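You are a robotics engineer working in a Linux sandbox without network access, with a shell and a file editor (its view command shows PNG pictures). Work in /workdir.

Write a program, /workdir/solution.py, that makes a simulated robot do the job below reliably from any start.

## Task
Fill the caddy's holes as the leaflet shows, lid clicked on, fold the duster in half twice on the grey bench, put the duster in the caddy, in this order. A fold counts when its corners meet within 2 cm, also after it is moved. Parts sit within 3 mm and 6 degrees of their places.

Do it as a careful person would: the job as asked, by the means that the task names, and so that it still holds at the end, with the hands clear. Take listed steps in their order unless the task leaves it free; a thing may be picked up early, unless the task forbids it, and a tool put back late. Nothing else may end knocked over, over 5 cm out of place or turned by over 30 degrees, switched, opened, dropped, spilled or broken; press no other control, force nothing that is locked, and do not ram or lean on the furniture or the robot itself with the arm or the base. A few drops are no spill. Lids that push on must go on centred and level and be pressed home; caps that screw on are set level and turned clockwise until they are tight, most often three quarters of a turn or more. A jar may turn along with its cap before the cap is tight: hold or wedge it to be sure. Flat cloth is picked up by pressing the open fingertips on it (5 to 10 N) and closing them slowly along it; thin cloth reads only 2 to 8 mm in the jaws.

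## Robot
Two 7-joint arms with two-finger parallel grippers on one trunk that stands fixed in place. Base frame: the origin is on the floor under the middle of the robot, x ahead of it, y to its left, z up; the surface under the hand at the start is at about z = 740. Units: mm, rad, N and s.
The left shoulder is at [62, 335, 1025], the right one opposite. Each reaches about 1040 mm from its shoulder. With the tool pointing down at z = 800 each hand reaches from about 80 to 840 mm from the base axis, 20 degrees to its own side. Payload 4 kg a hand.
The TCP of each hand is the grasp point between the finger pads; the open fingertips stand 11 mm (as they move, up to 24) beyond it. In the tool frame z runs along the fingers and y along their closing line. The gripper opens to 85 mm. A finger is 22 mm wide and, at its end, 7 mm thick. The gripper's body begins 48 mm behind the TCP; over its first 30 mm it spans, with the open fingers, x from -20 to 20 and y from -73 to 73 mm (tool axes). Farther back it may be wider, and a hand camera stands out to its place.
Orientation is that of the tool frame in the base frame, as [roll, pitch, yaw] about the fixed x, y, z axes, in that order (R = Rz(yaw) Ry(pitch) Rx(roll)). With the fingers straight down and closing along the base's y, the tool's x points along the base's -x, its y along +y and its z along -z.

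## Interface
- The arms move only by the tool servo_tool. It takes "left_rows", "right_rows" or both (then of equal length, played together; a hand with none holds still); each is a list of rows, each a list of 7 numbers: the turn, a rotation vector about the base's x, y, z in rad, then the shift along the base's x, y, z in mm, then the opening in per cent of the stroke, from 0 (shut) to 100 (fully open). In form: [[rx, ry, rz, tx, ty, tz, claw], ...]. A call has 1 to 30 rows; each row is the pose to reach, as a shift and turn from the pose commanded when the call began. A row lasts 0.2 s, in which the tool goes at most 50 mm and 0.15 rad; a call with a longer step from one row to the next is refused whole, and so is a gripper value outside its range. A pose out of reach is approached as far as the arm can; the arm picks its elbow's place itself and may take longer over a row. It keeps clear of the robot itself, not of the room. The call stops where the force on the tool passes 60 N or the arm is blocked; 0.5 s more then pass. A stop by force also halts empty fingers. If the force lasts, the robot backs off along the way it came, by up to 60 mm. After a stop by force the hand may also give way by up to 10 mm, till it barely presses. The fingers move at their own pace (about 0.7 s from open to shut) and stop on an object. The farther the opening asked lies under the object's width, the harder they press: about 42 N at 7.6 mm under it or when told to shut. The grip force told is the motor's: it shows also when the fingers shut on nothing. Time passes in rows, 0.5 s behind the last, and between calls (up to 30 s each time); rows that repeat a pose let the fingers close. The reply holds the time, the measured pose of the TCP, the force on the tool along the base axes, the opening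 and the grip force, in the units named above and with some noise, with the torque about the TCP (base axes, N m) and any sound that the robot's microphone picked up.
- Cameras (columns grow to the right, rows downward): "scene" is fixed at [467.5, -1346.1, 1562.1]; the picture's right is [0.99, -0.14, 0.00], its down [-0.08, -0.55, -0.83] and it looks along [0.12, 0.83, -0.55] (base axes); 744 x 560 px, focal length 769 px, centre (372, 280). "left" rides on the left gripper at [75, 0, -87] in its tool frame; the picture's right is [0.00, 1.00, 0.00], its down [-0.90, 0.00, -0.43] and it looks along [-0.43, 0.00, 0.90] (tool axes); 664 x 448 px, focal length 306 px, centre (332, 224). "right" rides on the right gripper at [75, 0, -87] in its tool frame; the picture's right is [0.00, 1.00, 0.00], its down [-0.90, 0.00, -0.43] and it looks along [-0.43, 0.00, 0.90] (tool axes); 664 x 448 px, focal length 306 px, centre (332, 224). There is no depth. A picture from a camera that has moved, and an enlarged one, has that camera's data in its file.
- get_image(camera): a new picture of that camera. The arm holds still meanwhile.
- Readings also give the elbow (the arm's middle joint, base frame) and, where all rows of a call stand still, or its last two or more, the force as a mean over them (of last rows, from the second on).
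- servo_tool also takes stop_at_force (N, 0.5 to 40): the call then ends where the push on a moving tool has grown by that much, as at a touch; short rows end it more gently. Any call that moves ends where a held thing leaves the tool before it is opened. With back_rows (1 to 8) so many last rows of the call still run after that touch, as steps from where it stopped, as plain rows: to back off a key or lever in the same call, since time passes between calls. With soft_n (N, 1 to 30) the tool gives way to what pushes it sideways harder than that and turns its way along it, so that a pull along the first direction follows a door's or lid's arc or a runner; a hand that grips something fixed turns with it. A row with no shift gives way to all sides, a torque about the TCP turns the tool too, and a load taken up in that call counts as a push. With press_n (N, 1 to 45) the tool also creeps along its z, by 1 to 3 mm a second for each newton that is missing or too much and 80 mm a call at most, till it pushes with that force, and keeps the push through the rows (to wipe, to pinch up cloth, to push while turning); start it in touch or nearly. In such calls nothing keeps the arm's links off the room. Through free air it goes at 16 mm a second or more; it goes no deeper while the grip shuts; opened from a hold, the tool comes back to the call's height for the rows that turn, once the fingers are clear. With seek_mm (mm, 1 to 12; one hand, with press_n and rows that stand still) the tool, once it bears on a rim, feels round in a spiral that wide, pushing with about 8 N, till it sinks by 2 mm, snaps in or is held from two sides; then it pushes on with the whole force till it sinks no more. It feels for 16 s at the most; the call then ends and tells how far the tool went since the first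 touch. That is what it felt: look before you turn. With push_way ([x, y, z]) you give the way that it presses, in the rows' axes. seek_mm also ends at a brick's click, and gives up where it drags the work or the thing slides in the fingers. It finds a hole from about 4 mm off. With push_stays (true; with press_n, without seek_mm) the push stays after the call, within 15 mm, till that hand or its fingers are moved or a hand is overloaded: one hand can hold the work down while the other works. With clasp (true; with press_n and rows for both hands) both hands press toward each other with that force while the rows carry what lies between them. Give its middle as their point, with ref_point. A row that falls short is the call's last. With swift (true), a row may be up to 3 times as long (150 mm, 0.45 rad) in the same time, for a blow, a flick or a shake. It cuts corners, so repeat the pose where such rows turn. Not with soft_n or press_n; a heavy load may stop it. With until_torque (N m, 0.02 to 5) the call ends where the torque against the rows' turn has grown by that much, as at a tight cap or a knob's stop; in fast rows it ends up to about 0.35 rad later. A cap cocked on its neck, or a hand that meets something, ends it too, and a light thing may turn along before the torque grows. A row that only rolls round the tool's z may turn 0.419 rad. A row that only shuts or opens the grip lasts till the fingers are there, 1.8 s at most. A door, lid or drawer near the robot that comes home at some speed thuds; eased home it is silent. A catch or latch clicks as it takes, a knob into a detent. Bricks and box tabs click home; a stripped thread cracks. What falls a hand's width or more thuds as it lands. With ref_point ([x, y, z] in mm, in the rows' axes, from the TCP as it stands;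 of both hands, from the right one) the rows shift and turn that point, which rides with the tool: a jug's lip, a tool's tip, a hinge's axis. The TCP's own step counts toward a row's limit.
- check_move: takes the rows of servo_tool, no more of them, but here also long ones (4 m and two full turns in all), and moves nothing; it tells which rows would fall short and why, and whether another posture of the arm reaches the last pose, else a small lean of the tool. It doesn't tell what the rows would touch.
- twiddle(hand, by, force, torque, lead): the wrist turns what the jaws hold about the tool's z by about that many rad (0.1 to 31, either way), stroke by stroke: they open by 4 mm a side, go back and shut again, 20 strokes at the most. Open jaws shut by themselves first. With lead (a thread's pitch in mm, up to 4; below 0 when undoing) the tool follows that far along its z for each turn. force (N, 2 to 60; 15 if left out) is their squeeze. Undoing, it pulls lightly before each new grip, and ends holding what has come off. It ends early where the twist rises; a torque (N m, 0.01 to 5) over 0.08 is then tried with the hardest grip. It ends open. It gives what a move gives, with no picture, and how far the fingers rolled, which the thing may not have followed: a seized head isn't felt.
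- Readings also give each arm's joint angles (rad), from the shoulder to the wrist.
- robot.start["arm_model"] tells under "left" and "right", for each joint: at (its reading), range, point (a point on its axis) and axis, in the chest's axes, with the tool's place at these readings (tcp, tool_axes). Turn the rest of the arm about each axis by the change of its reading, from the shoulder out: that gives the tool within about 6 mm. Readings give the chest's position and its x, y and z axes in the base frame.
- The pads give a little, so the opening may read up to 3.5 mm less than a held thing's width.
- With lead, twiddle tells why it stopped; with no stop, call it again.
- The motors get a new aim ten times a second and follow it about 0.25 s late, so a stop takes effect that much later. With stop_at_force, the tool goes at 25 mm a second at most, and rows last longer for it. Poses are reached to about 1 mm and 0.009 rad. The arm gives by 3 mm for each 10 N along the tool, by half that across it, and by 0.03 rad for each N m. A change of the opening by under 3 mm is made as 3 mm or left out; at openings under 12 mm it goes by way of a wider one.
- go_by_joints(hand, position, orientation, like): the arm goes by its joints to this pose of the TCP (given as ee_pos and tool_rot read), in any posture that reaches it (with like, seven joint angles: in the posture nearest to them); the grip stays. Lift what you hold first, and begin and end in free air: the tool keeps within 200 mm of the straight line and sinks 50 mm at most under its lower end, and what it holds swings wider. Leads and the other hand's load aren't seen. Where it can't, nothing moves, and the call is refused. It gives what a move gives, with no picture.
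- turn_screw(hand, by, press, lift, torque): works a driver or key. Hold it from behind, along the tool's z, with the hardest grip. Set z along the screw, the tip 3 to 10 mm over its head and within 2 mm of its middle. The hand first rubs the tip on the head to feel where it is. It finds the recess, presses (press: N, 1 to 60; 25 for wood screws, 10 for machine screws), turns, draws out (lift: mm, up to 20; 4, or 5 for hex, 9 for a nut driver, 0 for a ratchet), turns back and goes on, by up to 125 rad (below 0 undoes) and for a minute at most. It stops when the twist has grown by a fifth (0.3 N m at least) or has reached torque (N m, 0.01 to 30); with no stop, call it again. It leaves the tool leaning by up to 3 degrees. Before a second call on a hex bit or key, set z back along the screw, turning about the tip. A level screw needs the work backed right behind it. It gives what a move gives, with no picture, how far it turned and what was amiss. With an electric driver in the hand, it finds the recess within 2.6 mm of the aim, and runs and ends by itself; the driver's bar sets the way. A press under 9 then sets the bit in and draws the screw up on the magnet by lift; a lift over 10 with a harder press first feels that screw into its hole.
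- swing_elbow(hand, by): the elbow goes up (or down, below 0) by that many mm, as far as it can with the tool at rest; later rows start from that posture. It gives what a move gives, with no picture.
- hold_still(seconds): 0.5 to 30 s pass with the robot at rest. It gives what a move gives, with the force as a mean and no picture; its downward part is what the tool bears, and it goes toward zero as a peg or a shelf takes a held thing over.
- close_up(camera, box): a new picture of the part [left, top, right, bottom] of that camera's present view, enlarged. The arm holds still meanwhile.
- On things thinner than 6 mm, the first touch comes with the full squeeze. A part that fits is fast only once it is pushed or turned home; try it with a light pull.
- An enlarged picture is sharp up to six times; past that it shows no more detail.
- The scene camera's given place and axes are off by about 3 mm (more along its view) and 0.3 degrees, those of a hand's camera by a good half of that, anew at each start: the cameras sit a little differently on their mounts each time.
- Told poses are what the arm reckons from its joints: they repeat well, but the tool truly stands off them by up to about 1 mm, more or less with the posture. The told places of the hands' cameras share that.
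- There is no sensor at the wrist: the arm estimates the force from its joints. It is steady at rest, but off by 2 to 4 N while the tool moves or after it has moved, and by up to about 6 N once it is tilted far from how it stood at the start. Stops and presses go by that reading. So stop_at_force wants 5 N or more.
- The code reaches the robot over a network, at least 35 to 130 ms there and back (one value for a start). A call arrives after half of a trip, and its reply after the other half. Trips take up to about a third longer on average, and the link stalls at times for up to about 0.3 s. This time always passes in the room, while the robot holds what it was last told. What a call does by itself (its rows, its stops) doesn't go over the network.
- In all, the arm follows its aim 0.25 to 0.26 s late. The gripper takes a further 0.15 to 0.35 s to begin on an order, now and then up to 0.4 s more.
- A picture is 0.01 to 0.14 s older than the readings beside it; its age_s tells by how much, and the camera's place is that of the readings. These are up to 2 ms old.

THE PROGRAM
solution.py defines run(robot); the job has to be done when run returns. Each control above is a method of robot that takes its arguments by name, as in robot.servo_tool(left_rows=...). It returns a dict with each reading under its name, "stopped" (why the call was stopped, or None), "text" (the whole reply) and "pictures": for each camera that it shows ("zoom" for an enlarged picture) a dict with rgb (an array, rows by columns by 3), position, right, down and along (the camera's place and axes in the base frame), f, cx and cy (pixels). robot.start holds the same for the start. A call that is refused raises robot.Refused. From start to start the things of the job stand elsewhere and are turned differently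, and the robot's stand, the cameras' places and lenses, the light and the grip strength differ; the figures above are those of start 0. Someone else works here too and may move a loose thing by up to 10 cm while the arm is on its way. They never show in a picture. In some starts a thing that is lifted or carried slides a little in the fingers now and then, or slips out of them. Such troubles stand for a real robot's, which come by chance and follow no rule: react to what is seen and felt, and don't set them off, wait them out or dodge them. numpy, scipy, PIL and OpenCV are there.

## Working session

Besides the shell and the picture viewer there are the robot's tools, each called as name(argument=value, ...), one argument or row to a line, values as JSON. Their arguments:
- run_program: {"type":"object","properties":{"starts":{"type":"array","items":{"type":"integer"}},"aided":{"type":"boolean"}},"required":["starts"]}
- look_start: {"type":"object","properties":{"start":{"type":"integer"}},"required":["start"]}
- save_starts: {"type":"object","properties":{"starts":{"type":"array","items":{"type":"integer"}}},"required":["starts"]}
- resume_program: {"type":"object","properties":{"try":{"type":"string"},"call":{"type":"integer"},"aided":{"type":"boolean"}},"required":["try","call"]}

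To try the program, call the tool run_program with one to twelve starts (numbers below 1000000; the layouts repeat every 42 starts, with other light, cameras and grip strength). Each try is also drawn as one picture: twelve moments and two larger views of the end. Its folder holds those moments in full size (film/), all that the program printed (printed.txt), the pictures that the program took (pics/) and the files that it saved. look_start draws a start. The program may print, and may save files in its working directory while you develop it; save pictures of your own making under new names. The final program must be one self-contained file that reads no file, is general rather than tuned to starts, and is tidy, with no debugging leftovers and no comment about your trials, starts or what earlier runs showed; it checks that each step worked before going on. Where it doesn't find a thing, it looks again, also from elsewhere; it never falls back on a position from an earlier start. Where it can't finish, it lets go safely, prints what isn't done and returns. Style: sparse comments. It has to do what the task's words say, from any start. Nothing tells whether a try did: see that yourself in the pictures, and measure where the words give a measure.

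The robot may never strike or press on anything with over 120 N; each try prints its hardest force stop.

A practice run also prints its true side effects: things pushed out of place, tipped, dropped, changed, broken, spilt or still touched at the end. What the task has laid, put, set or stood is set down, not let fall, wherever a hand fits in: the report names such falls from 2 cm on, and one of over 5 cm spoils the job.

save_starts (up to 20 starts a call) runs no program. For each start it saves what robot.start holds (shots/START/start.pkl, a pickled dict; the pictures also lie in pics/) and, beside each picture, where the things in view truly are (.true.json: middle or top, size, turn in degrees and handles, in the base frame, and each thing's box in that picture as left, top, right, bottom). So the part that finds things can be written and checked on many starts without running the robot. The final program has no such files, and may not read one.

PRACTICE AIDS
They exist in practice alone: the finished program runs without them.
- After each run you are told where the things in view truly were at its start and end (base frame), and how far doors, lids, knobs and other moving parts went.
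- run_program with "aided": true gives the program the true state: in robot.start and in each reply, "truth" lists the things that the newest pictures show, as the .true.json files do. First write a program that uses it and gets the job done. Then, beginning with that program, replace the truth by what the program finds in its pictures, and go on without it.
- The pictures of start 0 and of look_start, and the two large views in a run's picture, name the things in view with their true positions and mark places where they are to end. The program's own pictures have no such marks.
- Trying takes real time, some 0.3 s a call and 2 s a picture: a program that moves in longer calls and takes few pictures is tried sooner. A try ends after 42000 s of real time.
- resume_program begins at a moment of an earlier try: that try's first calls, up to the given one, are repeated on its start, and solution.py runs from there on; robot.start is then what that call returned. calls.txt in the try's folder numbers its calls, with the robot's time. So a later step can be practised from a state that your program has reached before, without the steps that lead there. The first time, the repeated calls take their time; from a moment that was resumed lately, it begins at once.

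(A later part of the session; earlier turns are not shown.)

```bash
cd /workdir && ls runs | tail -15 && ls runs/097_start211 && ls runs/097_start211/pics | head -3; df -h . | tail -1; cp -r src tmp/src_097; wc -l src/*.py
```

```text
096_start33
096_start34
096_start36
097_start211
097_start213
097_start219
097_start228
097_start230
097_start231
097_start234
097_start236
097_start241
097_start243
097_start246
097_start249
calls.txt
cp_f0_1.pkl
cp_f0_2.pkl
cp_f0_3.pkl
cp_f0_4.pkl
cp_f0_5.pkl
cp_f0_6.pkl
cp_f0_8.pkl
cp_f0_9.pkl
cp_f1_10.pkl
cp_f1_7.pkl
cp_f2_11.pkl
cp_filled.pkl
film
film.png
notes.txt
pics
printed.txt
solution.py
trace.txt
views.pkl
000_left.json
000_left.png
000_right.json
/dev/vda        252G  7.3G   74G   9% /
   314 src/a_motion.py
   388 src/b_vision.py
   386 src/c_world.py
   487 src/d_parts.py
   114 src/e_outline.py
   264 src/f_cloth.py
   279 src/g_brink.py
   434 src/h_duster.py
    32 src/i_run.py
  2698 total
```

```bash
cd /workdir && cat src/c_world.py
```

```text
SIZES = {"can": (26.0, 42.0), "lid": (27.0, 11.0), "stick": (13.0, 56.0), "bar": (16.0, 62.0), "brush": (12.0, 83.0)}
# For each part: its width in the jaws, the height on it that is gripped, and how far the fingertips pass that.
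GRIPS = {"can": (52.0, 30.0, 8.5), "lid": (53.5, 6.5, 4.2), "stick": (26.0, 40.0, 14.0),
         "bar": (24.0, 43.0, 15.0), "brush": (20.0, 39.0, 14.0)}
PARK = {hand: (np.array([385.0, 510.0 * SIDE[hand], 950.0]), tool_axes(0.0)) for hand in HANDS}


def nearer_hand(point):
    return "left" if point[1] > 0 else "right"


def hand_balls(width):
    """Balls (x, y, z, radius) that fill a hand, in its tool frame; the first sixteen are the pads."""
    half, tip = width / 2, fingertip(width)
    finger = [(x, half + 3, tip - z, 5) for x in (-6, 6) for z in (5, 14, 23, 32)]
    links = [(0, half + 7, tip - 26, 9), (0, 46, -78, 21), (0, 15, -68, 20), (55, 28, -148, 24)]
    links += [ball for x in (-6, 6) for ball in ((x, half + 18, tip - 50, 14), (x, half / 2 + 36, -56, 15))]
    body = [(80, 0, -97, 23), (-42, 0, -95, 24), (0, 0, -310, 56)] + [(0, 0, -z, 43) for z in range(118, 300, 32)]
    mirrored = [[(x, y * side, z, r) for x, y, z, r in balls for side in (1, -1)] for balls in (finger, links)]
    return np.array(mirrored[0] + mirrored[1] + body, float)


def placed(balls, pos, axes):
    return np.c_[pos + balls[:, :3] @ axes.T, balls[:, 3]]


def forearm_balls(hand, joints):
    points = chain(hand, joints)[0]
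    return np.c_[np.linspace(points[5], points[3], 6), np.linspace(55, 70, 6)]


def box_distance(*overhangs):
    overhangs = np.stack(np.broadcast_arrays(*overhangs))
    return np.linalg.norm(np.maximum(overhangs, 0), axis=0) + np.minimum(overhangs.max(0), 0)


def into(frame, points):
    """The two level coordinates of points in a frame given as x, y and yaw."""
    off = np.asarray(points)[..., :2] - frame[:2]
    return off @ way(frame[2]), off @ across(way(frame[2]))


def out_of(frame, points):
    points = np.array(points, float)
    points[..., :2] = frame[:2] + points[..., :2] @ np.array([way(frame[2]), across(way(frame[2]))])
    return points


def part_hull(name, origin, axes, margin=2.0):
    radius, height = SIZES[name]
    return origin + np.array([at((radius + margin) * way(a), z) for a in np.arange(0, 6.28, 0.4)
                              for z in (-margin, height + margin)]) @ axes.T


def part_balls(name, origin, axes):
    radius, height = SIZES[name]
    if name in ("can", "lid"):
        balls = [(*(radius - 5) * way(a), z, 5) for a in np.arange(0, 6.28, 0.785) for z in (5, height - 5)]
    else:
        balls = [(0, 0, z, radius) for z in np.linspace(radius, height - radius, 4)]
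    return placed(np.array(balls, float), origin, axes)


def is_lying(axes):
    return abs(axes[2, 2]) < 0.5


def resting(name, ground, lying):
    """Makes rows of x, y and yaw into poses of a part that stands, or lies with its top towards yaw."""
    width, height, _ = GRIPS[name]
    if lying:
        return standing(lambda rows: ground(rows) + width / 2, turn([0, math.pi / 2, 0]), height * UP)
    return standing(ground)


def pose_of(poses, row):
    origins, axes = poses(np.array([row], float))
    return origins[0], axes[0]


def row_of(name, origin, axes):
    return at(origin + GRIPS[name][1] * axes[:, 2], bearing(axes[:, 2 if is_lying(axes) else 0]))


class Workplace:
    """What stands where, and how the hands get about among it."""

    def __init__(self, rig):
        self.rig = rig
        self.bench = self.caddy = self.leaflet = None
        self.parts = {}
        self.heap = np.zeros((0, 2))

    def bench_margin(self, points):
        u, v = into(self.bench, points)
        return np.minimum(BENCH_HALF[0] - np.abs(u), BENCH_HALF[1] - np.abs(v))

    def ground(self, points):
        """The height that a thing at these places rests on."""
        u, v = into(self.caddy, points)
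        return np.where((np.abs(u) < 113) & (np.abs(v) < 155), np.where(v < -71, BLOCK_TOP, CADDY_FLOOR), BENCH_Z)

    def caddy_distance(self, points):
        u, v = into(self.caddy, points)
        tray = np.maximum(np.abs(u), np.abs(v - TRAY_MIDDLE[1]))
        return np.minimum(box_distance(np.abs(u) - 113, np.abs(v + 113) - 42, points[..., 2] - BLOCK_TOP),
                          box_distance(np.abs(tray - 109) - 4, points[..., 2] - TRAY_TOP))

    def leaflet_distance(self, points):
        u, v = into(self.leaflet, points)
        height = points[..., 2] - BENCH_Z
        return box_distance(np.abs(u) - 214, np.max([0.5 * height - 0.866 * (v + 104), height - 270, v - 100], 0))

    def room_on_bench(self, points):
        """How far these places on the bench are from its edges, the caddy and the leaflet."""
        u, v = into(self.caddy, points)
        p, q = into(self.leaflet, points)
        return np.min([self.bench_margin(points), box_distance(np.abs(u) - 113, np.abs(v) - 155),
                       box_distance(np.abs(p) - 214, np.maximum(-104 - q, q - 400))], 0)

    def arm_balls(self, hand):
        rig = self.rig
        return np.r_[placed(hand_balls(rig.width(hand)), rig.pos(hand), rig.axes(hand)), forearm_balls(hand, rig.joints(hand))]

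    def clearance(self, balls, skip=(), others=None):
        """The least distance from these balls to anything but the bench, the duster and the skipped things."""
        points, radii = balls[:, :3], balls[:, 3]
        u, v = into(self.bench, points)
        distances = [self.leaflet_distance(points), BENCH_HALF[0] + 50 - u, BENCH_HALF[1] + 180 - v]
        if "caddy" not in skip and self.caddy is not None:
            distances.append(self.caddy_distance(points))
        for name, (origin, axes) in self.parts.items():
            if name not in skip:
                radius, height = SIZES[name]
                x, y, z = ((points - origin) @ axes).T
                distances.append(box_distance(np.hypot(x, y) - radius, np.abs(z - height / 2) - height / 2))
        if others is not None:
            distances.append((np.linalg.norm(points[:, None] - others[:, :3], axis=2) - others[:, 3]).min(1) - 25)
        return float((np.min(distances, 0) - radii).min())

    def heap_distance(self, balls):
        if not len(self.heap):
            return 999.0
        level = np.linalg.norm(balls[:, None, :2] - self.heap, axis=2).min(1)
        return float((box_distance(level - 4, balls[:, 2] - BENCH_Z - 60) - balls[:, 3]).min())

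    def route(self, hand, pos, axes, balls, loaded):
        """The fault and the waypoints of the best way to a pose; a load stays low, over the bench and beside the duster."""
        rig = self.rig
        start, others = rig.pos(hand), self.arm_balls(OTHER[hand])

        def room(pose):
            now = placed(balls, *pose)
            return min(self.clearance(now, others=others), self.heap_distance(now) + 10)

        def ease(joints):
            return min(self.clearance(forearm_balls(hand, joints), others=others) - 10, 60 * (1.25 - joint_strain(joints)))

        def footing(pose):
            below = at(pose[0] + 20 * pose[1][:, 2], BENCH_Z)
            return min(self.bench_margin(below), self.heap_distance(np.array([[*below, 0]])))

        ends = (start, rig.axes(hand)), (pos, axes)
        wanted = min(12.0 if loaded else 18.0, min(map(room, ends)) - 1)
        sure, easy = min(40.0, min(map(footing, ends)) - 1), min(0.0, ease(rig.joints(hand)) - 3)
        halfway, half_turned = next(rig.legs(hand, [(pos, axes)]))[0](0.5)
        outward = unit((halfway - SHOULDER[hand])[:2])
        upright = tool_axes(split_axes(half_turned)[0])
        best = math.inf, None
        for height, (radius, turned) in itertools.product(
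                (0, 860, 915, 970, 1050), ((0, None), (520, half_turned), (400, half_turned), (630, half_turned), (520, upright))):
            goals = [(at(start, height), None)] * bool(height > start[2] + 5)
            if radius:
                goals.append((at(SHOULDER[hand][:2] + radius * outward, max(height, halfway[2])), turned))
            goals += [(at(pos, height), axes)] * bool(height > pos[2] + 5) + [(pos, axes)]
            poses = rig.poses_along(hand, goals)
            fault = max(0, wanted - min(map(room, poses)))
            if loaded:
                fault += max(0, sure - min(map(footing, poses))) / 20
            if fault < best[0] - 0.1:
                fault += max(0, easy - min(map(ease, rehearse(hand, rig.joints(hand), poses))))
            if fault < best[0] - 0.1:
                best = fault, goals
            if fault < 0.1:
                break
        return best

    def travel(self, hand, pos, axes, claw=None, load=None):
        """Brings a hand through free air to a pose; load is balls in its tool frame."""
        rig = self.rig
        loaded = load is not None
        balls = np.concatenate([hand_balls(max(rig.width(hand), claw or 0))] + [load] * loaded)
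        if rig.is_at(hand, pos, axes, 1.0) and claw in (None, rig.claw[hand]):
            return
        for attempt in range(3):
            if attempt == 2 and not loaded:
                self.unwind(hand)
            self.straighten(hand, 40 if attempt == 0 else 2)
            fault, goals = self.route(hand, pos, axes, balls, loaded)
            fault > 4 and note("ROUTE fault", hand, attempt, float(fault), pos, rig.joints(hand))
            if fault > (4, 8, 16)[attempt]:
                continue
            held = rig.width(hand)
            rig.follow({hand: goals}, {hand: claw}, 140 if loaded else 185)
            if loaded and rig.width(hand) < (held - 2.5 if held > 10 else 0.5):
                raise Failed("the load left the fingers")
            if rig.is_at(hand, pos, axes):
                return
        raise Failed(f"the {hand} hand did not reach its place")

    def straighten(self, hand, sag):
        """Brings an arm's elbow back up if it has sunk by more than sag."""
        rig = self.rig
        top = chain(hand, plain_posture(hand, rig.pos(hand), rig.axes(hand)))[0][3, 2]
        sunk = top - chain(hand, rig.joints(hand))[0][3, 2]
        if sunk > sag:
            with contextlib.suppress(Failed):
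                rig.call("swing_elbow", hand=hand, by=float(sunk))

    def unwind(self, hand):
        """Lifts an empty hand well clear and brings its arm back into the plain posture."""
        rig, pos, home = self.rig, self.rig.pos(hand), np.array([460.0, 310.0 * SIDE[hand], 1060.0])
        rig.follow({hand: [(at(pos, max(pos[2], 890)), None), (at((2 * pos + home) / 3, 1020), None)]})
        with contextlib.suppress(Failed):
            rig.unwind(hand, home, tool_axes(0.0))

    def park(self, hand):
        if norm(self.rig.pos(hand) - PARK[hand][0]) > 10:
            self.travel(hand, *PARK[hand], claw=STROKE)

    def viewpoint(self, hand, point, height, unlike, slant):
        """A pose from which a hand's camera looks down on a point at a slant, away from the given camera places."""
        outward = bearing(point - SHOULDER[hand])
        now = split_axes(self.rig.axes(hand))[0]
        others, balls = self.arm_balls(OTHER[hand]), hand_balls(STROKE)
        best = None
        for swing, pitch, scale in itertools.product(np.arange(-2.4, 2.5, 0.4), (-0.25, 0, 0.2, 0.45, 0.7), (1, 0.75)):
            axes = tool_axes(outward + swing, pitch)
            sight = axes @ CAMERA_AXES @ [0, -0.27, 1]
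            camera = point + sight * scale * height / sight[2]
            pos = camera - axes @ CAMERA_AT
            effort = strain(hand, pos, axes)
            cost = effort + 20 * max(effort - 0.9, 0) + (4 + 20 * norm(slant)) * norm(sight[:2] - slant) ** 2 + 3 * (1 - scale)
            cost += 0.2 * abs(wrap(outward + swing - now)) + sum(max(0, 3 - norm(camera - u) / 50) for u in unlike)
            if best is None or cost < best[0]:
                cost += max(0, 25 - self.clearance(placed(balls, pos, axes), others=others))
            if best is None or cost < best[0]:
                best = cost, pos, axes
        return best[1:]

    def overlook(self, point, height=420.0, unlike=(), slant=(0, 0)):
        point = at(point, BENCH_Z)
        hand = nearer_hand(point)
        if abs(self.rig.pos(OTHER[hand])[1] - point[1]) < 330:
            self.park(OTHER[hand])
        self.travel(hand, *self.viewpoint(hand, point, height, unlike, slant), claw=STROKE)
        return self.picture(hand)

    def picture(self, camera):
        view = self.rig.look(camera)
        view.balance(self.rig.cast.get(camera), self.bench_box())
        corners = lattice(*[(-0.9, 0.9)] * 3)
        balls = np.concatenate([self.arm_balls(hand) for hand in HANDS if hand != camera])
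        return view.without([ball[:3] + ball[3] * corners for ball in balls])

    def bench_box(self):
        return self.bench[:2] - BENCH_HALF, self.bench[:2] + [60, BENCH_HALF[1]]

    def survey(self):
        """Finds the bench, the leaflet and the caddy, and returns views of the bench."""
        rig = self.rig
        first = [rig.view_of(camera, rig.robot.start["pictures"][camera]) for camera in HANDS]
        views = []
        for x, y in ((530, 330), (560, 170), (500, 450)):
            rig.follow({hand: [(at((x, y * SIDE[hand]), 1075), tool_axes(0.0, 0.15))] for hand in HANDS})
            views += [rig.look(hand) for hand in HANDS]
            wide = first + views + [rig.look("scene")]
            if self.find_furniture(wide[:-1], wide[-1]):
                break
        else:
            raise Failed("the bench and the leaflet were not found")
        for view in wide:
            view.balance(None, self.bench_box())
        for hand, view in zip(HANDS, views[-2:]):
            rig.cast[hand] = view.cast
            rig.mount[hand] = mount_offset([view, rig.peer(hand, rig.pos(hand), 45)], rig.width(hand))
        rig.cast["scene"] = wide[-1].cast
        views += [self.overlook(self.bench[:2] + [-170, y]) for y in (380, -40)]
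        if not self.find_caddy(wide + views[-2:]):
            self.seek_caddy()
        self.find_heap(views)
        return views

    def find_furniture(self, hand_views, scene_view):
        views = hand_views + [scene_view]
        rows = lattice(np.arange(450, 1000, 7), np.arange(-550, 550, 7), [0])
        x = search(bench_shape(), views, standing(), rows, (1, 1, 0), 5, 2)[0][0]
        rows = lattice([x], np.arange(-550, 550, 1.5), [0])
        ends = np.prod([bench_end_shape(side).score(hand_views, *standing()(rows), 2.5) for side in (1, -1)], 0) ** 0.5
        self.bench, bench_score = refine(bench_shape(), views, standing(), rows[ends.argmax()], (1, 1, 0.001), 3, 2)
        rows = lattice(np.arange(0, 320, 20), np.arange(-440, 440, 20), np.arange(-2.17, -0.9, 0.12)) + self.bench
        self.leaflet, leaflet_score = search(leaflet_shape(), views, standing(), rows, (1, 1, 0.005), 10, 2)
        note("furniture", self.bench, bench_score, ends.max(), self.leaflet, leaflet_score)
        return min(bench_score, ends.max()) > 0.25 and leaflet_score > 0.28

    def find_caddy(self, views):
        rows = lattice(np.arange(-270, 220, 16), np.arange(-540, 540, 16), np.arange(0, 6.28, 0.175)) + self.bench
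        found, score = search(caddy_shape(), views, standing(), rows, (1, 1, 0.008), 8, 1.5)
        note("caddy", found, score)
        if score > 0.35:
            self.set_caddy(found)
        return score > 0.35

    def seek_caddy(self):
        places = [self.bench[:2] + [-120, y] for y in (-330, -100, 150, 400)]
        for place in places if self.caddy is None else [self.caddy[:2]] + places:
            if self.find_caddy([self.overlook(place)]):
                return
        raise Failed("the caddy was not found")

    def set_caddy(self, frame):
        """Takes the caddy's new place, with the parts that are in it."""
        for name, (origin, axes) in self.parts.items():
            u, v = into(self.caddy, origin)
            if abs(u) < 113 and abs(v) < 155:
                self.parts[name] = out_of(frame, [u, v, origin[2]]), turn((frame[2] - self.caddy[2]) * UP) @ axes
        self.caddy = np.array(frame[:3])

    def find_heap(self, views):
        places = out_of(self.bench, lattice(np.arange(-380, 300, 6), np.arange(-640, 640, 6), [BENCH_Z + 14]))
        seen = sum(view.shows(places).astype(int) for view in views)
        yellow = sum(sample(view.yellow() * view.open, view.project(places)) for view in views)
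        self.heap = places[(yellow > 0.6 * seen) & (seen > 0), :2]

    def hulls(self, but=()):
        """Points round the leaflet and round each known part."""
        board = [leaflet_point(x, rise) for x in (-218, 218) for rise in (-0.03, 1.02)] + [(218, 104, 0), (-218, 104, 0)]
        parts = [part_hull(name, *pose) for name, pose in self.parts.items() if name not in but]
        return [out_of(self.leaflet, np.add(board, BENCH_Z * UP))] + parts

    def spot_part(self, name, views, places, doubted, lying=False):
        """The score and the pose of the best match of a part round these places, where no part but a doubted one is."""
        yaws = np.arange(0, 6.28, 0.314) if lying else (0, 0.52, 1.05) if name == "bar" else (0,)
        rows = np.concatenate([np.c_[places[:, :2], np.full(len(places), yaw)] for yaw in yaws])
        poses, spin = resting(name, self.ground, lying), 0.04 if lying else 0.07 * (name == "bar")
        row, score = search(SHAPES[name], [view.without(self.hulls(doubted), self.heap) for view in views], poses, rows, (1, 1, spin), 3, 1.2)
        note("spot", name, lying, row, score)
        return score, pose_of(poses, row)

    def find_parts(self, views):
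        places = out_of(self.bench, lattice(np.arange(-345, 260, 4), np.arange(-605, 605, 4)))
        places = places[self.room_on_bench(places) > 5]
        views = [view.without([out_of(self.caddy, lattice((-115, 115), (-157, 157), (BENCH_Z, TRAY_TOP)))]) for view in views]
        readings = []
        for tins in itertools.permutations(("can", "lid")):
            self.parts, total = {}, 0.0
            for name in ("bar", *tins, "stick", "brush"):
                score, pose = self.spot_part(name, views, places, [name])
                if score > 0.33:
                    self.parts[name], total = pose, total + score
            readings.append((total, self.parts))
        self.parts = max(readings, key=lambda reading: reading[0])[1]

    def seek_part(self, name, near, empty):
        """Looks for a part, standing or lying, first near a place and then all over, but not at the empty spots."""
        middles = [self.bench[:2] + [x, y] for x in (-200, 20) for y in (0, 380, -380)]
        middles = middles if near is None else [near[:2]] + middles
        for doubted, middle in itertools.product(([name], PARTS[PARTS.index(name):]), middles):
            with contextlib.suppress(Failed):
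                views = [self.overlook(middle, 360)]
                views.append(self.overlook(middle, 360, [views[0].origin]))
                places = at(middle, BENCH_Z + 15) + lattice(np.arange(-220, 221, 4), np.arange(-240, 241, 4), [0])
                pixels = np.array([view.project(places) for view in views])
                inside = np.all((pixels > 35) & (pixels < views[0].size - 35), 2).any(0) & (self.bench_margin(places) > 8)
                for spot in empty:
                    inside &= np.linalg.norm(places[:, :2] - spot, axis=1) > 14
                rests = (False,) if name == "lid" else (False, True)
                matches = [self.spot_part(name, views, places[inside], doubted, lying) for lying in rests]
                score, pose = max(matches, key=lambda match: match[0])
                if score > 0.33 and all(norm(row_of(name, *pose)[:2] - spot) > 8 for spot in empty):
                    for other in doubted:
                        if other in self.parts and norm(self.parts[other][0] - pose[0]) < 22:
                            del self.parts[other]
                    self.parts[name] = pose
                    return
        raise Failed(f"the {name} was not found")
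```

```bash
cd /workdir && for n in 211 213 219 228 230 231 234 236 241 243 246 249; do tar cf keep/097_$n.tar runs/097_start$n/pics; done; cat src/d_parts.py | head -260
```

```text
PITCHES = (0.0, 0.2, -0.2, 0.4, -0.35, 0.6)
CAN_TOP = CADDY_FLOOR + 42
LID_SEAT = CADDY_FLOOR + 34.5
HOVER = 56.0
PAD_MIDDLE = 12 * UP


def grip_point(name, pose, axes):
    """Where the TCP is when it holds a part that rests in this pose."""
    width, height, depth = GRIPS[name]
    above_ground = width / 2 if is_lying(pose[1]) else height
    depth = min(depth, (above_ground - 1.5 - 9 * abs(axes[2, 0])) / -axes[2, 2])
    return pose[0] + height * pose[1][:, 2] - (fingertip(width) - depth) * axes[:, 2]


def headroom(name, axes):
    """How far a hand rises from its grip to be clear of a part."""
    return (GRIPS[name][0] / 2 if is_lying(axes) else SIZES[name][1] - GRIPS[name][1]) + 42


def heading_of(axes):
    return bearing(across(axes[:, 1]))


def slipped(hold, axes, slid, tilt):
    """A hold after the part has slid down and tipped between the pads."""
    spin = turn(np.multiply.outer(tilt, [0, 1, 0]))
    origin = hold[0] - np.multiply.outer(slid, axes[2]) - PAD_MIDDLE
    return PAD_MIDDLE + (spin @ origin[..., None])[..., 0], spin @ hold[1]


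def cheapest(options):
    best = min(options, key=lambda option: option[0], default=None)
    if best is None:
        raise Failed("the arms have no way to do it")
    return best


class Filler:
    """Puts the parts into the caddy. A hold is a part's pose in the tool frame."""

    def __init__(self, place):
        self.place, self.rig = place, place.rig
        self.hand = self.part = self.hold = self.source = self.lost_at = None
        self.fell = self.upside_down = False
        self.empty, self.fitted, self.tilt = [], set(), 0.0

    def seat(self, name):
        if name == "lid":
            return at(self.place.parts["can"][0], LID_SEAT), turn(self.place.caddy[2] * UP)
        return at(out_of(self.place.caddy, HOLES[name]), CADDY_FLOOR), turn(self.place.caddy[2] * UP)

    def stance(self, hand, name, pose, pitch, turns=None, seated=False):
        """The cost and the tool axes of the best way to hold a part in this pose, headed by one of turns from its yaw."""
        place = self.place
        outward, yaw = bearing(pose[0] - SHOULDER[hand]), row_of(name, *pose)[2]
        balls = hand_balls(GRIPS[name][0] + (10 if seated else 22))
        parked = placed(hand_balls(STROKE), *PARK[OTHER[hand]])
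        options = [(math.inf, None)]
        for swing in turns or np.arange(0, 6.28, math.pi / (2 if name == "bar" else 12)):
            axes = tool_axes(yaw + swing, pitch)
            pos = grip_point(name, pose, axes)
            effort = max(strain(hand, pos, axes), strain(hand, at(pos, 890), axes))
            if effort >= 1:
                continue
            swept = np.concatenate([placed(balls, pos + z * UP, axes) for z in (0, 25, 60)])
            room = place.clearance(swept, (name, "can") if pose[0][2] > BLOCK_TOP + 12 else (name,), parked)
            if room > 1.5:
                cost = 1.5 * effort ** 2 + 0.15 * abs(wrap(yaw + swing - outward)) + max(0, 12 - room) / 5
                options.append((cost + max(0, 10 - place.heap_distance(swept)) / 6 + 0.3 * seated * abs(math.sin(swing)), axes))
        return cheapest(options)

    def carry_plan(self, hand, name, source, goal, seated=False, turns=None, pitches=PITCHES, tip_by=0.0):
        """The cheapest (cost, hand, axes to pick with, axes to put down with) between two poses."""
        best = (math.inf, hand, None, None)
        for pitch in pitches:
            if 3 * abs(pitch) < best[0]:
                cost, pick = self.stance(hand, name, source, pitch, turns)
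                if cost < math.inf:
                    more, put = self.stance(hand, name, goal, pitch + tip_by, None if tip_by else turns, seated)
                    best = cheapest([best, (cost + more + 3 * abs(pitch), hand, pick, put)])
        return best

    def free_spots(self, name):
        """Free places on the bench that both hands get at, the best first."""
        place = self.place
        spots = lattice(np.arange(320, 700, 20), np.arange(-260, 460, 20), [BENCH_Z])
        room = place.room_on_bench(spots) + 25
        for other, (origin, _) in place.parts.items():
            if other != name:
                room = np.minimum(room, np.linalg.norm(spots[:, :2] - origin[:2], axis=1) - SIZES[other][0])
        if len(place.heap):
            room = np.minimum(room, np.linalg.norm(spots[:, None, :2] - place.heap, axis=2).min(1))
        far = np.max([np.linalg.norm(spots[:, :2] - SHOULDER[hand][:2], axis=1) for hand in HANDS], 0)
        cost = np.maximum(far - 600, 0) / 60 + np.maximum(130 - room, 0) / 30 + np.abs(spots[:, 1]) / 400
        return spots[room > 65][np.argsort(cost[room > 65])]

    def ways_onward(self, name):
        """Plans that take a standing part to its seat, or to where the other hand gets it."""
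        source, seat = self.place.parts[name], self.seat(name)
        plans = [(*self.carry_plan(hand, name, source, seat, True), None) for hand in HANDS]
        if cheapest(plans)[0] > 4:
            for spot, hand in itertools.product(self.free_spots(name)[:12:6], HANDS):
                last = nearer_hand(seat[0])
                goal = spot, turn(bearing(spot - SHOULDER[last]) * UP)
                cost, *first = self.carry_plan(hand, name, source, goal)
                if cost < math.inf and norm(spot - source[0]) > 40:
                    plans.append((cost + 2 + self.carry_plan(last, name, goal, seat, True)[0], *first, goal))
        return plans

    def ways_up(self, name):
        """Plans that stand a lying part up, or lay it where that can be done."""
        source, plans = self.place.parts[name], []
        for spot, hand in itertools.product(self.free_spots(name)[:24:8], HANDS):
            outward = bearing(spot - SHOULDER[hand])
            upright = spot, turn(outward * UP)
            laid = pose_of(resting(name, self.place.ground, True), at(spot, outward + math.pi))
            for swing, pitches, tip_by in ((math.pi, (0.9, 1.05), -math.pi / 2), (0.0, (-0.55, -0.7), math.pi / 2)):
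                plans.append((*self.carry_plan(hand, name, source, upright, False, [swing], pitches, tip_by), upright))
                cost, *rest = self.carry_plan(hand, name, source, laid, False, [swing])
                plans.append((cost + 8, *rest, laid))
        return plans

    def sight(self, hand, name, seated=False):
        """Looks closely at a resting part and takes its exact place."""
        place = self.place
        origin, axes = place.parts[name]
        lying, known = is_lying(axes), row_of(name, origin, axes)
        view = self.rig.peer(hand, origin + SIZES[name][1] * 0.6 * axes[:, 2], 55).without([], place.heap)
        poses = resting(name, place.ground, True) if lying else standing(origin[2])
        spin = 0.04 if lying else 0.07 * (name == "bar")
        rows = lattice(np.arange(-15, 16, 2.5), np.arange(-15, 16, 2.5), np.arange(-12, 13, 3) * spin if spin else [0])
        row, score = search(SHAPES[name].above(BLOCK_TOP - origin[2] if seated else -1), [view], poses, known + rows, (1, 1, spin), 1.5, 0.4, 2)
        if name == "can" and self.fell and not lying and not seated:
            other, match = search(UPTURNED_BASE, [view], poses, known + rows, (1, 1, 0), 1.5, 0.4, 2)
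            self.upside_down = match > 0.3 and (score < 0.27 or UPTURNED_LABEL.tone_score([view], *poses(other[None]))[0] > 0.6)
            note("upturned?", score, match, UPTURNED_LABEL.tone_score([view], *poses(other[None])), self.upside_down)
            row, score = (other, match) if self.upside_down else (row, score)
        note("sight", name, row, score, row - known)
        found = score > (0.2 if seated else 0.27)
        if found:
            place.parts[name] = pose_of(poses, row)
        return found

    def settle(self, hand, pos, axes):
        """Takes out what is left between the hand and a pose."""
        rig = self.rig
        if norm(rig.pos(hand) - pos) > 0.35 or Rotation.from_matrix(rig.axes(hand) @ axes.T).magnitude() > 0.006:
            rig.move(hand, pos, axes, speed=40)

    def come_over(self, hand, name, pose, axes):
        above = grip_point(name, pose, axes) + headroom(name, pose[1]) * UP
        self.place.travel(hand, above, axes, claw=min(GRIPS[name][0] + 22, STROKE))

    def grasp(self, hand, name, pose, axes):
        rig, pos = self.rig, grip_point(name, pose, axes)
        rig.move(hand, at(pos, rig.pos(hand)[2] - 15), axes)
        rig.move(hand, pos, axes, speed=60, stop_at_force=12)
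        if rig.pos(hand)[2] > pos[2] + 4:
            raise Failed(f"the fingers met something at the {name}")
        self.settle(hand, pos, axes)
        rig.jaws({hand: GRIPS[name][0] - 10}, 4)
        note("grip", name, rig.width(hand), rig.state[hand + "_finger_force"], rig.pos(hand) - pos)
        self.check_grip(name)

    def pick(self, hand, name, axes):
        place, rig, planned = self.place, self.rig, self.place.parts[name]
        self.come_over(hand, name, planned, axes)
        if not self.sight(hand, name):
            raise Failed(f"the {name} is not where it was")
        pose = place.parts[name]
        axes = pose[1] @ planned[1].T @ axes
        self.grasp(hand, name, pose, axes)
        del place.parts[name]
        self.source, self.tilt = (pose, axes), 0.0
        self.hold = rig.axes(hand).T @ (pose[0] - rig.pos(hand)) * [1, 0, 1], axes.T @ pose[1]
        rig.shift(hand, 26 * UP, speed=80)

    def holds(self, name):
        return abs(self.rig.width(self.hand) - GRIPS[name][0] + 1) < 3.5 and self.rig.claw[self.hand] < GRIPS[name][0] - 5

    def check_grip(self, name):
        if not self.holds(name):
            raise Failed(f"the {name} is not in the jaws")

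    def held_pose(self, hand):
        return self.rig.pos(hand) + self.rig.axes(hand) @ self.hold[0], self.rig.axes(hand) @ self.hold[1]

    def carry(self, hand, name, origin, axes):
        """Brings the held part to a place and makes up for how it has moved in the fingers; gives the hand's axes."""
        rig, height = self.rig, SIZES[name][1]
        self.check_grip(name)
        axes = axes @ hinge(1, -self.tilt)
        load = np.concatenate([part_balls(name, self.hold[0] - sunk * axes[2], self.hold[1]) for sunk in (0, height / 4)])
        self.place.travel(hand, origin - axes @ self.hold[0], axes, load=load)
        self.check_grip(name)
        slid, tilt = self.sight_hold(hand, name)
        if slid or tilt:
            self.hold, self.tilt, axes = slipped(self.hold, axes, slid, tilt), self.tilt + tilt, axes @ hinge(1, -tilt)
            rig.reach({hand: [(origin - axes @ self.hold[0], axes)]}, speed=60)
        return axes

    def sight_hold(self, hand, name):
        """How far the held part has slid down and tipped in the fingers."""
        pos, axes, height = self.rig.pos(hand), self.rig.axes(hand), SIZES[name][1]
        origin, own = self.held_pose(hand)
        view = self.rig.peer(hand, origin + 0.6 * height * own[:, 2], 50)
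        view.open = np.ones_like(view.open)
        tilts = [0] if name in ("can", "lid") else np.arange(-11, 12) * 0.04
        slid, tilt, x, y = lattice(np.arange(-4, 0.55 * height, 1), tilts, (-1, 0, 1), (-0.6, 0, 0.6)).T
        origins, turned = slipped(self.hold, axes, slid, tilt)
        poses = pos + (origins + np.c_[x, y, 0 * x]) @ axes.T, axes @ turned
        scores = SHAPES[name].edge_score([view], *poses, 0.5) * (1 + SHAPES[name].tone_score([view], *poses))
        moved = (slid > 2) | (np.abs(tilt) > 0.05)
        best = np.argmax(scores * (1 - 0.08 * moved - 0.004 * np.abs(slid) - 0.5 * np.abs(tilt) - 0.02 * np.abs(x)))
        note("slide", name, slid[best], tilt[best], scores[best] / 2, true_hold(self.rig, hand, name, origin, own))
        return moved[best] * max(slid[best], 0), tilt[best] * (abs(tilt[best]) > 0.05)

    def sight_caddy(self, hand, name, held):
        """Takes the caddy's exact place from a close view of its holes."""
        place = self.place
        view = self.rig.peer(hand, at(self.seat(name)[0], BLOCK_TOP), 95).without([held] + place.hulls())
        shape = block_shape(PARTS[PARTS.index(name):])
        hole = at(HOLES[name], 0)
        poses = standing(lambda rows: BENCH_Z + rows[:, 3], pivot=hole)
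        start = np.array([*out_of(place.caddy, hole)[:2], place.caddy[2], 0])
        rows = start + lattice(np.arange(-12, 13, 3), np.arange(-12, 13, 3), (-0.04, 0, 0.04), [0])
        matches = [search(shape, [view], poses, some, (1, 1, 0.01, 1), 2, 0.5, 2) for some in (start[None], rows)]
        row, score = max(matches, key=lambda match: match[1])
        note("block", name, (row - start) * [1, 1, 57.3, 1], score, shape.edge_score([view], *poses(row[None]), 0.5))
        if score < 0.2 or shape.edge_score([view], *poses(row[None]), 0.5)[0] < 0.48 or abs(row[3]) > 5:
            raise Failed("the caddy is not where it was")
        place.set_caddy(at(pose_of(poses, row)[0], row[2]))

    def sight_can(self, hand, held):
        origin, axes = self.seat("can")
        view = self.rig.peer(hand, at(origin, CAN_TOP), 55).without([held])
        rim = Shape([(25, 0), (25, 1)]).ring(25, 0, 60, 1).spot("cream", [(8, 0, -4), (0, 12, -4), (0, -12, -4)])
        rows = at(origin, 0) + lattice(np.arange(-12, 13, 2), np.arange(-12, 13, 2), [0])
        row, score = search(rim, [view], standing(CAN_TOP), rows, (1, 1, 0), 1.2, 0.4, 1)
        note("rim", row[:2] - origin[:2], score)
        if score < 0.3:
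            raise Failed("the open can is not where it was")
        self.place.parts["can"] = at(row, origin[2]), axes

    def hover_offset(self, name, axes):
        """From its target to where a held part leaves the camera a free view of it."""
        radius, height = SIZES[name]
        ahead, eye = at(way(heading_of(axes)), 0), axes @ (CAMERA_AT - self.hold[0])
        hidden = max(radius + (radius - eye @ ahead) * (HOVER + z) / (eye[2] - z) for z in (0, height))
        return HOVER * UP - (hidden + radius + 8) * ahead

    def insert(self, hand, name, axes):
        place, rig = self.place, self.rig
        planned = place.caddy[2]
        mouth = CAN_TOP if name == "lid" else BLOCK_TOP
        axes = self.carry(hand, name, at(self.seat(name)[0], mouth) + self.hover_offset(name, axes), axes)
        held = part_hull(name, *self.held_pose(hand), 3)
        if name == "lid":
            self.sight_can(hand, held)
```

```bash
cd /workdir && sed -n 261,500p src/d_parts.py; cat src/i_run.py
```

```text
        else:
            self.sight_caddy(hand, name, held)
        axes, seat = turn((place.caddy[2] - planned) * UP) @ axes, self.seat(name)
        home = seat[0] - axes @ self.hold[0]
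        entry = home + (mouth - seat[0][2]) * UP
        rig.move(hand, at(home, rig.pos(hand)[2]), axes, speed=90)
        rig.move(hand, entry + 4 * UP, axes, speed=60, stop_at_force=12)
        self.check_grip(name)
        if rig.pos(hand)[2] > entry[2] + 8:
            raise Failed(f"the {name} met something on its way down")
        self.settle(hand, entry + 4 * UP, axes)
        rig.sounds = ""
        rig.move(hand, entry - 6 * UP, axes, speed=15)
        on_rim = rig.pos(hand)[2] > entry[2] - 2.7
        note("entry", name, rig.pos(hand) - entry, rig.force(hand))
        self.check_grip(name)
        if on_rim:
            rig.shift(hand, 3 * UP)
            self.feel_round(hand)
        elif name != "lid":
            rig.shift(hand, (home[2] - rig.pos(hand)[2]) * UP, speed=20)
        note("home", name, rig.pos(hand) - home, rig.force(hand))
        if rig.pos(hand)[2] > home[2] + (5.5 if name == "lid" else 8):
            self.upside_down = self.fell and name == "lid"
            raise Failed(f"the {name} did not go into its hole")
        self.let_go(hand, name, seat)
        if name == "lid":
            self.press_lid(hand, axes)
        if not self.is_seated(hand, name) and self.missing([name]):
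            self.square_up(name)

    def square_up(self, name):
        """Squeezes a part that leans in its hole upright, across the block and then along it."""
        seat = self.seat(name)
        self.hand = hand = nearer_hand(seat[0])
        stances = [cheapest([self.stance(hand, name, seat, pitch, (swing, swing + math.pi), True) for pitch in PITCHES])
                   for swing in (0, math.pi / 2)]
        if name == "lid" or cheapest(stances)[1] is None:
            raise Failed(f"the {name} does not sit in its place")
        for _, axes in stances:
            if axes is not None and name not in self.place.parts:
                self.place.parts[name] = seat
                self.come_over(hand, name, seat, axes)
                self.open_wide(hand, name, grip_point(name, seat, axes))
                self.grasp(hand, name, seat, axes)
                self.let_go(hand, name, seat)
                self.is_seated(hand, name)
        self.place.parts.setdefault(name, seat)

    def is_seated(self, hand, name):
        parts, seat = self.place.parts, self.seat(name)
        parts[name] = seat
        note("seated?", name, tz(self.rig, name))
        if not self.sight(hand, name, True) or norm(parts[name][0] - seat[0]) > (9 if name == "lid" else 4.5):
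            del parts[name]
        return name in parts

    def missing(self, names):
        """Those of these parts that no slanting look at the block shows in their places."""
        place = self.place
        for tilt in (0.4, 0.3, -0.3):
            if names:
                middle, slant = out_of(place.caddy, HOLES["stick"]), across(way(place.caddy[2]))
                hand = nearer_hand(middle)
                place.overlook(middle, 280, slant=tilt * slant * math.copysign(1, slant @ (middle - SHOULDER[hand][:2])))
                names = [name for name in names if not self.is_seated(hand, name)]
            if names:
                place.seek_caddy()
        return names

    def feel_round(self, hand):
        self.rig.jaws({hand: self.rig.claw[hand]}, 2, press_n=8, seek_mm=4, push_way=[0, 0, -1])

    def press_lid(self, hand, axes):
        """Presses the middle of the lid with the fingertips, harder and harder till it clicks."""
        rig = self.rig
        clear = rig.pos(hand)
        corner = [-7 * np.sign(round(axes[2, 0], 1)), 0, fingertip(12)]
        touch = self.place.parts["lid"][0] + 12.5 * UP - axes @ corner
        rig.jaws({hand: 12}, 2)
        rig.move(hand, touch + 8 * UP, axes, speed=70)
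        rig.move(hand, touch + 2 * UP, axes, speed=12)
        for force in (8, 15, 22, 30, 38, 45):
            if force == 15 and rig.pos(hand)[2] > touch[2] + 3.5:
                self.feel_round(hand)
            if force <= 15 or "snap" not in rig.sounds:
                rig.jaws({hand: 12}, 2, press_n=force, push_way=[0, 0, -1])
                note("press", force, rig.pos(hand) - touch, rig.force(hand), rig.sounds)
        rig.shift(hand, 15 * UP, speed=40)
        rig.move(hand, clear, axes, claw=70)
        if "snap" not in rig.sounds:
            self.upside_down = self.fell
            raise Failed("the lid did not click on")

    def open_wide(self, hand, name, pos):
        """Opens the jaws for a part as far as there is room with the hand at this place."""
        widths = GRIPS[name][0] + np.array([10, 18, 26])
        rooms = np.array([self.place.clearance(placed(hand_balls(width), pos, self.rig.axes(hand)), [name]) for width in widths])
        self.rig.jaws({hand: widths[rooms > min(rooms[0], 5) - 0.3].max()}, 3)

    def let_go(self, hand, name, pose):
        self.open_wide(hand, name, self.rig.pos(hand))
        self.place.parts[name] = pose
        self.rig.shift(hand, headroom(name, pose[1]) * UP, speed=60)

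    def set_down(self, hand, name, pose, axes):
        axes = self.carry(hand, name, pose[0] + 30 * UP, axes)
        self.rig.move(hand, pose[0] - axes @ self.hold[0] - 2 * UP, axes, speed=25, stop_at_force=10)
        self.let_go(hand, name, (pose[0], axes @ self.hold[1]))

    def turn_over(self, giver, name, spot):
        """Passes the held part to the other hand, which takes it by its other end and stands it on the spot."""
        place, rig, taker = self.place, self.rig, OTHER[giver]
        width, height, depth = GRIPS[name]
        pitch = math.asin(self.source[1][2, 0]) + math.pi / 2
        self.carry(giver, name, at((min(spot[0], 520), 0), 930), tool_axes(-SIDE[giver] * math.pi / 2, pitch))
        axes = leaning(0.0, [0, SIDE[giver] * math.pi / 2])
        foot = fingertip(width) - depth + height
        pos = self.held_pose(giver)[0] - (foot - SIZES[name][1]) * axes[:, 2]
        place.travel(taker, pos - 90 * axes[:, 2], axes, claw=width + 20)
        rig.move(taker, pos, axes, speed=60)
        rig.jaws({taker: width - 10}, 4)
        if abs(rig.width(taker) - width) > 4:
            rig.jaws({taker: STROKE})
            rig.shift(taker, -90 * axes[:, 2])
            raise Failed(f"the {name} could not be passed from hand to hand")
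        rig.jaws({giver: width + 20}, 3)
        rig.shift(giver, -90 * rig.axes(giver)[:, 2])
        self.hand, self.hold, self.tilt = taker, (foot * UP, tool_axes(0.0).T), 0.0
        self.source, self.upside_down = ((spot, np.eye(3)), tool_axes(0.0)), False
        place.park(giver)
        self.set_down(taker, name, *self.source)

    def ways_aside(self, name):
        """Plans that stand a part on a free spot."""
        goals = [(spot, np.eye(3)) for spot in self.free_spots(None)[:12:6]]
        return [(*self.carry_plan(hand, name, self.place.parts[name], goal), goal) for goal in goals for hand in HANDS]

    def advance(self, name):
        """Carries a part one stage on its way, or a neighbour out of the way; tells whether the part is in its place."""
        parts = self.place.parts
        plans = [(*plan, name) for plan in (self.ways_up if is_lying(parts[name][1]) else self.ways_onward)(name)]
        for other in PARTS[PARTS.index(name) + 1:]:
            blocked = all(plan[0] == math.inf for plan in plans)
            if blocked and other in parts and not is_lying(parts[other][1]) and norm(parts[other][0] - parts[name][0]) < 110:
                plans += [(*plan, other) for plan in self.ways_aside(other)]
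        cost, hand, pick, put, goal, name = cheapest(plans + [(math.inf, None, None, None, None, name)])
        note("plan", name, np.array([p[0] for p in plans]), hand, goal is None)
        if cost == math.inf:
            raise Failed(f"no hand can take the {name} to its place")
        self.hand, self.part = hand, name
        self.place.park(OTHER[hand])
        self.pick(hand, name, pick)
        if self.upside_down:
            self.turn_over(hand, name, self.free_spots(name)[0])
        elif goal is not None:
            self.set_down(hand, name, goal, put)
        else:
            self.insert(hand, name, put)
            return True
        return False

    def put_back(self, hand, name):
        """Sets the held part down as it was taken, or else in the same way on a free spot."""
        (origin, own), axes = self.source
        goals = [self.source]
        for spot, swing in itertools.product(self.free_spots(None)[:24:8], (0, 1.2, -1.2)):
            spin = turn((bearing(spot - SHOULDER[hand]) + swing - heading_of(axes)) * UP)
            goals.append(((spot + (origin[2] - self.place.ground(origin)) * UP, spin @ own), spin @ axes))
        for goal in goals:
            with contextlib.suppress(Failed):
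                self.set_down(hand, name, *goal)
                self.lost_at = None
                return

    def recover(self, name):
        """Frees the hand after a trouble, and forgets where the part is unless it is in sight."""
        place, rig, hand = self.place, self.rig, self.hand
        if name not in place.parts:
            self.lost_at = rig.pos(hand)
        rig.shift(hand, max(0.0, 850 - rig.pos(hand)[2]) * UP, speed=60)
        if self.holds(name) and name not in place.parts:
            self.put_back(hand, name)
        self.fell |= name not in place.parts
        if name in place.parts and not self.sight(hand, name):
            self.forget(name)
        place.seek_caddy()

    def forget(self, name):
        spot = row_of(name, *self.place.parts.pop(name))[:2]
        self.empty.append(spot)
        self.lost_at = spot if self.lost_at is None else self.lost_at

    def fit(self, name):
        self.lost_at, self.empty, self.fell, self.upside_down = None, [], False, False
        for _ in range(20):
            self.hand = None
            if name not in self.place.parts:
                self.place.seek_part(name, self.lost_at, self.empty)
            try:
                if self.advance(name):
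                    self.fitted.add(name)
                    return
            except Failed as trouble:
                print(f"{trouble}; trying again")
                note("TROUBLE", trouble)
                if self.hand is None:
                    self.forget(name)
                else:
                    with contextlib.suppress(Failed):
                        self.recover(self.part)
        raise Failed(f"the {name} could not be put in its place")

    def fill(self):
        """Fits the parts in the leaflet's order, and again those that are then not seen in their places."""
        for _ in range(3):
            for name in PARTS:
                if name not in self.fitted:
                    self.fit(name)
            for name in self.missing(PARTS[1:]):
                try:
                    self.square_up(name)
                except Failed:
                    self.fitted.remove(name)
            if len(self.fitted) == len(PARTS):
                return
        raise Failed("the parts do not stay in their places")
def stand_clear(place):
    """Sets down what the hands still hold and parks them."""
    rig = place.rig
    for hand in HANDS:
        with contextlib.suppress(Failed):
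            if rig.width(hand) > rig.claw[hand] + 4:
                rig.move(hand, at(rig.pos(hand), BENCH_Z + 20), speed=25, stop_at_force=8)
                rig.jaws({hand: min(rig.width(hand) + 12, STROKE)}, 3)
                rig.shift(hand, 90 * UP)
            place.park(hand)


def run(robot):
    place = Workplace(Rig(robot))
    filler, duster_is_away = Filler(place), False
    try:
        place.find_parts(place.survey())
        filler.fill()
        stand_clear(place)
        dev_filled(place)
        Duster(place).put_away()
        duster_is_away = True
        filler.fill()
    except Failed as trouble:
        print(f"Stopping: {trouble}.")
    finally:
        stand_clear(place)
    for name in PARTS:
        if name not in filler.fitted:
            print(f"Not done: the {name} is not in its place.")
    if not duster_is_away:
        print("Not done: the duster does not lie folded twice in the caddy.")
```

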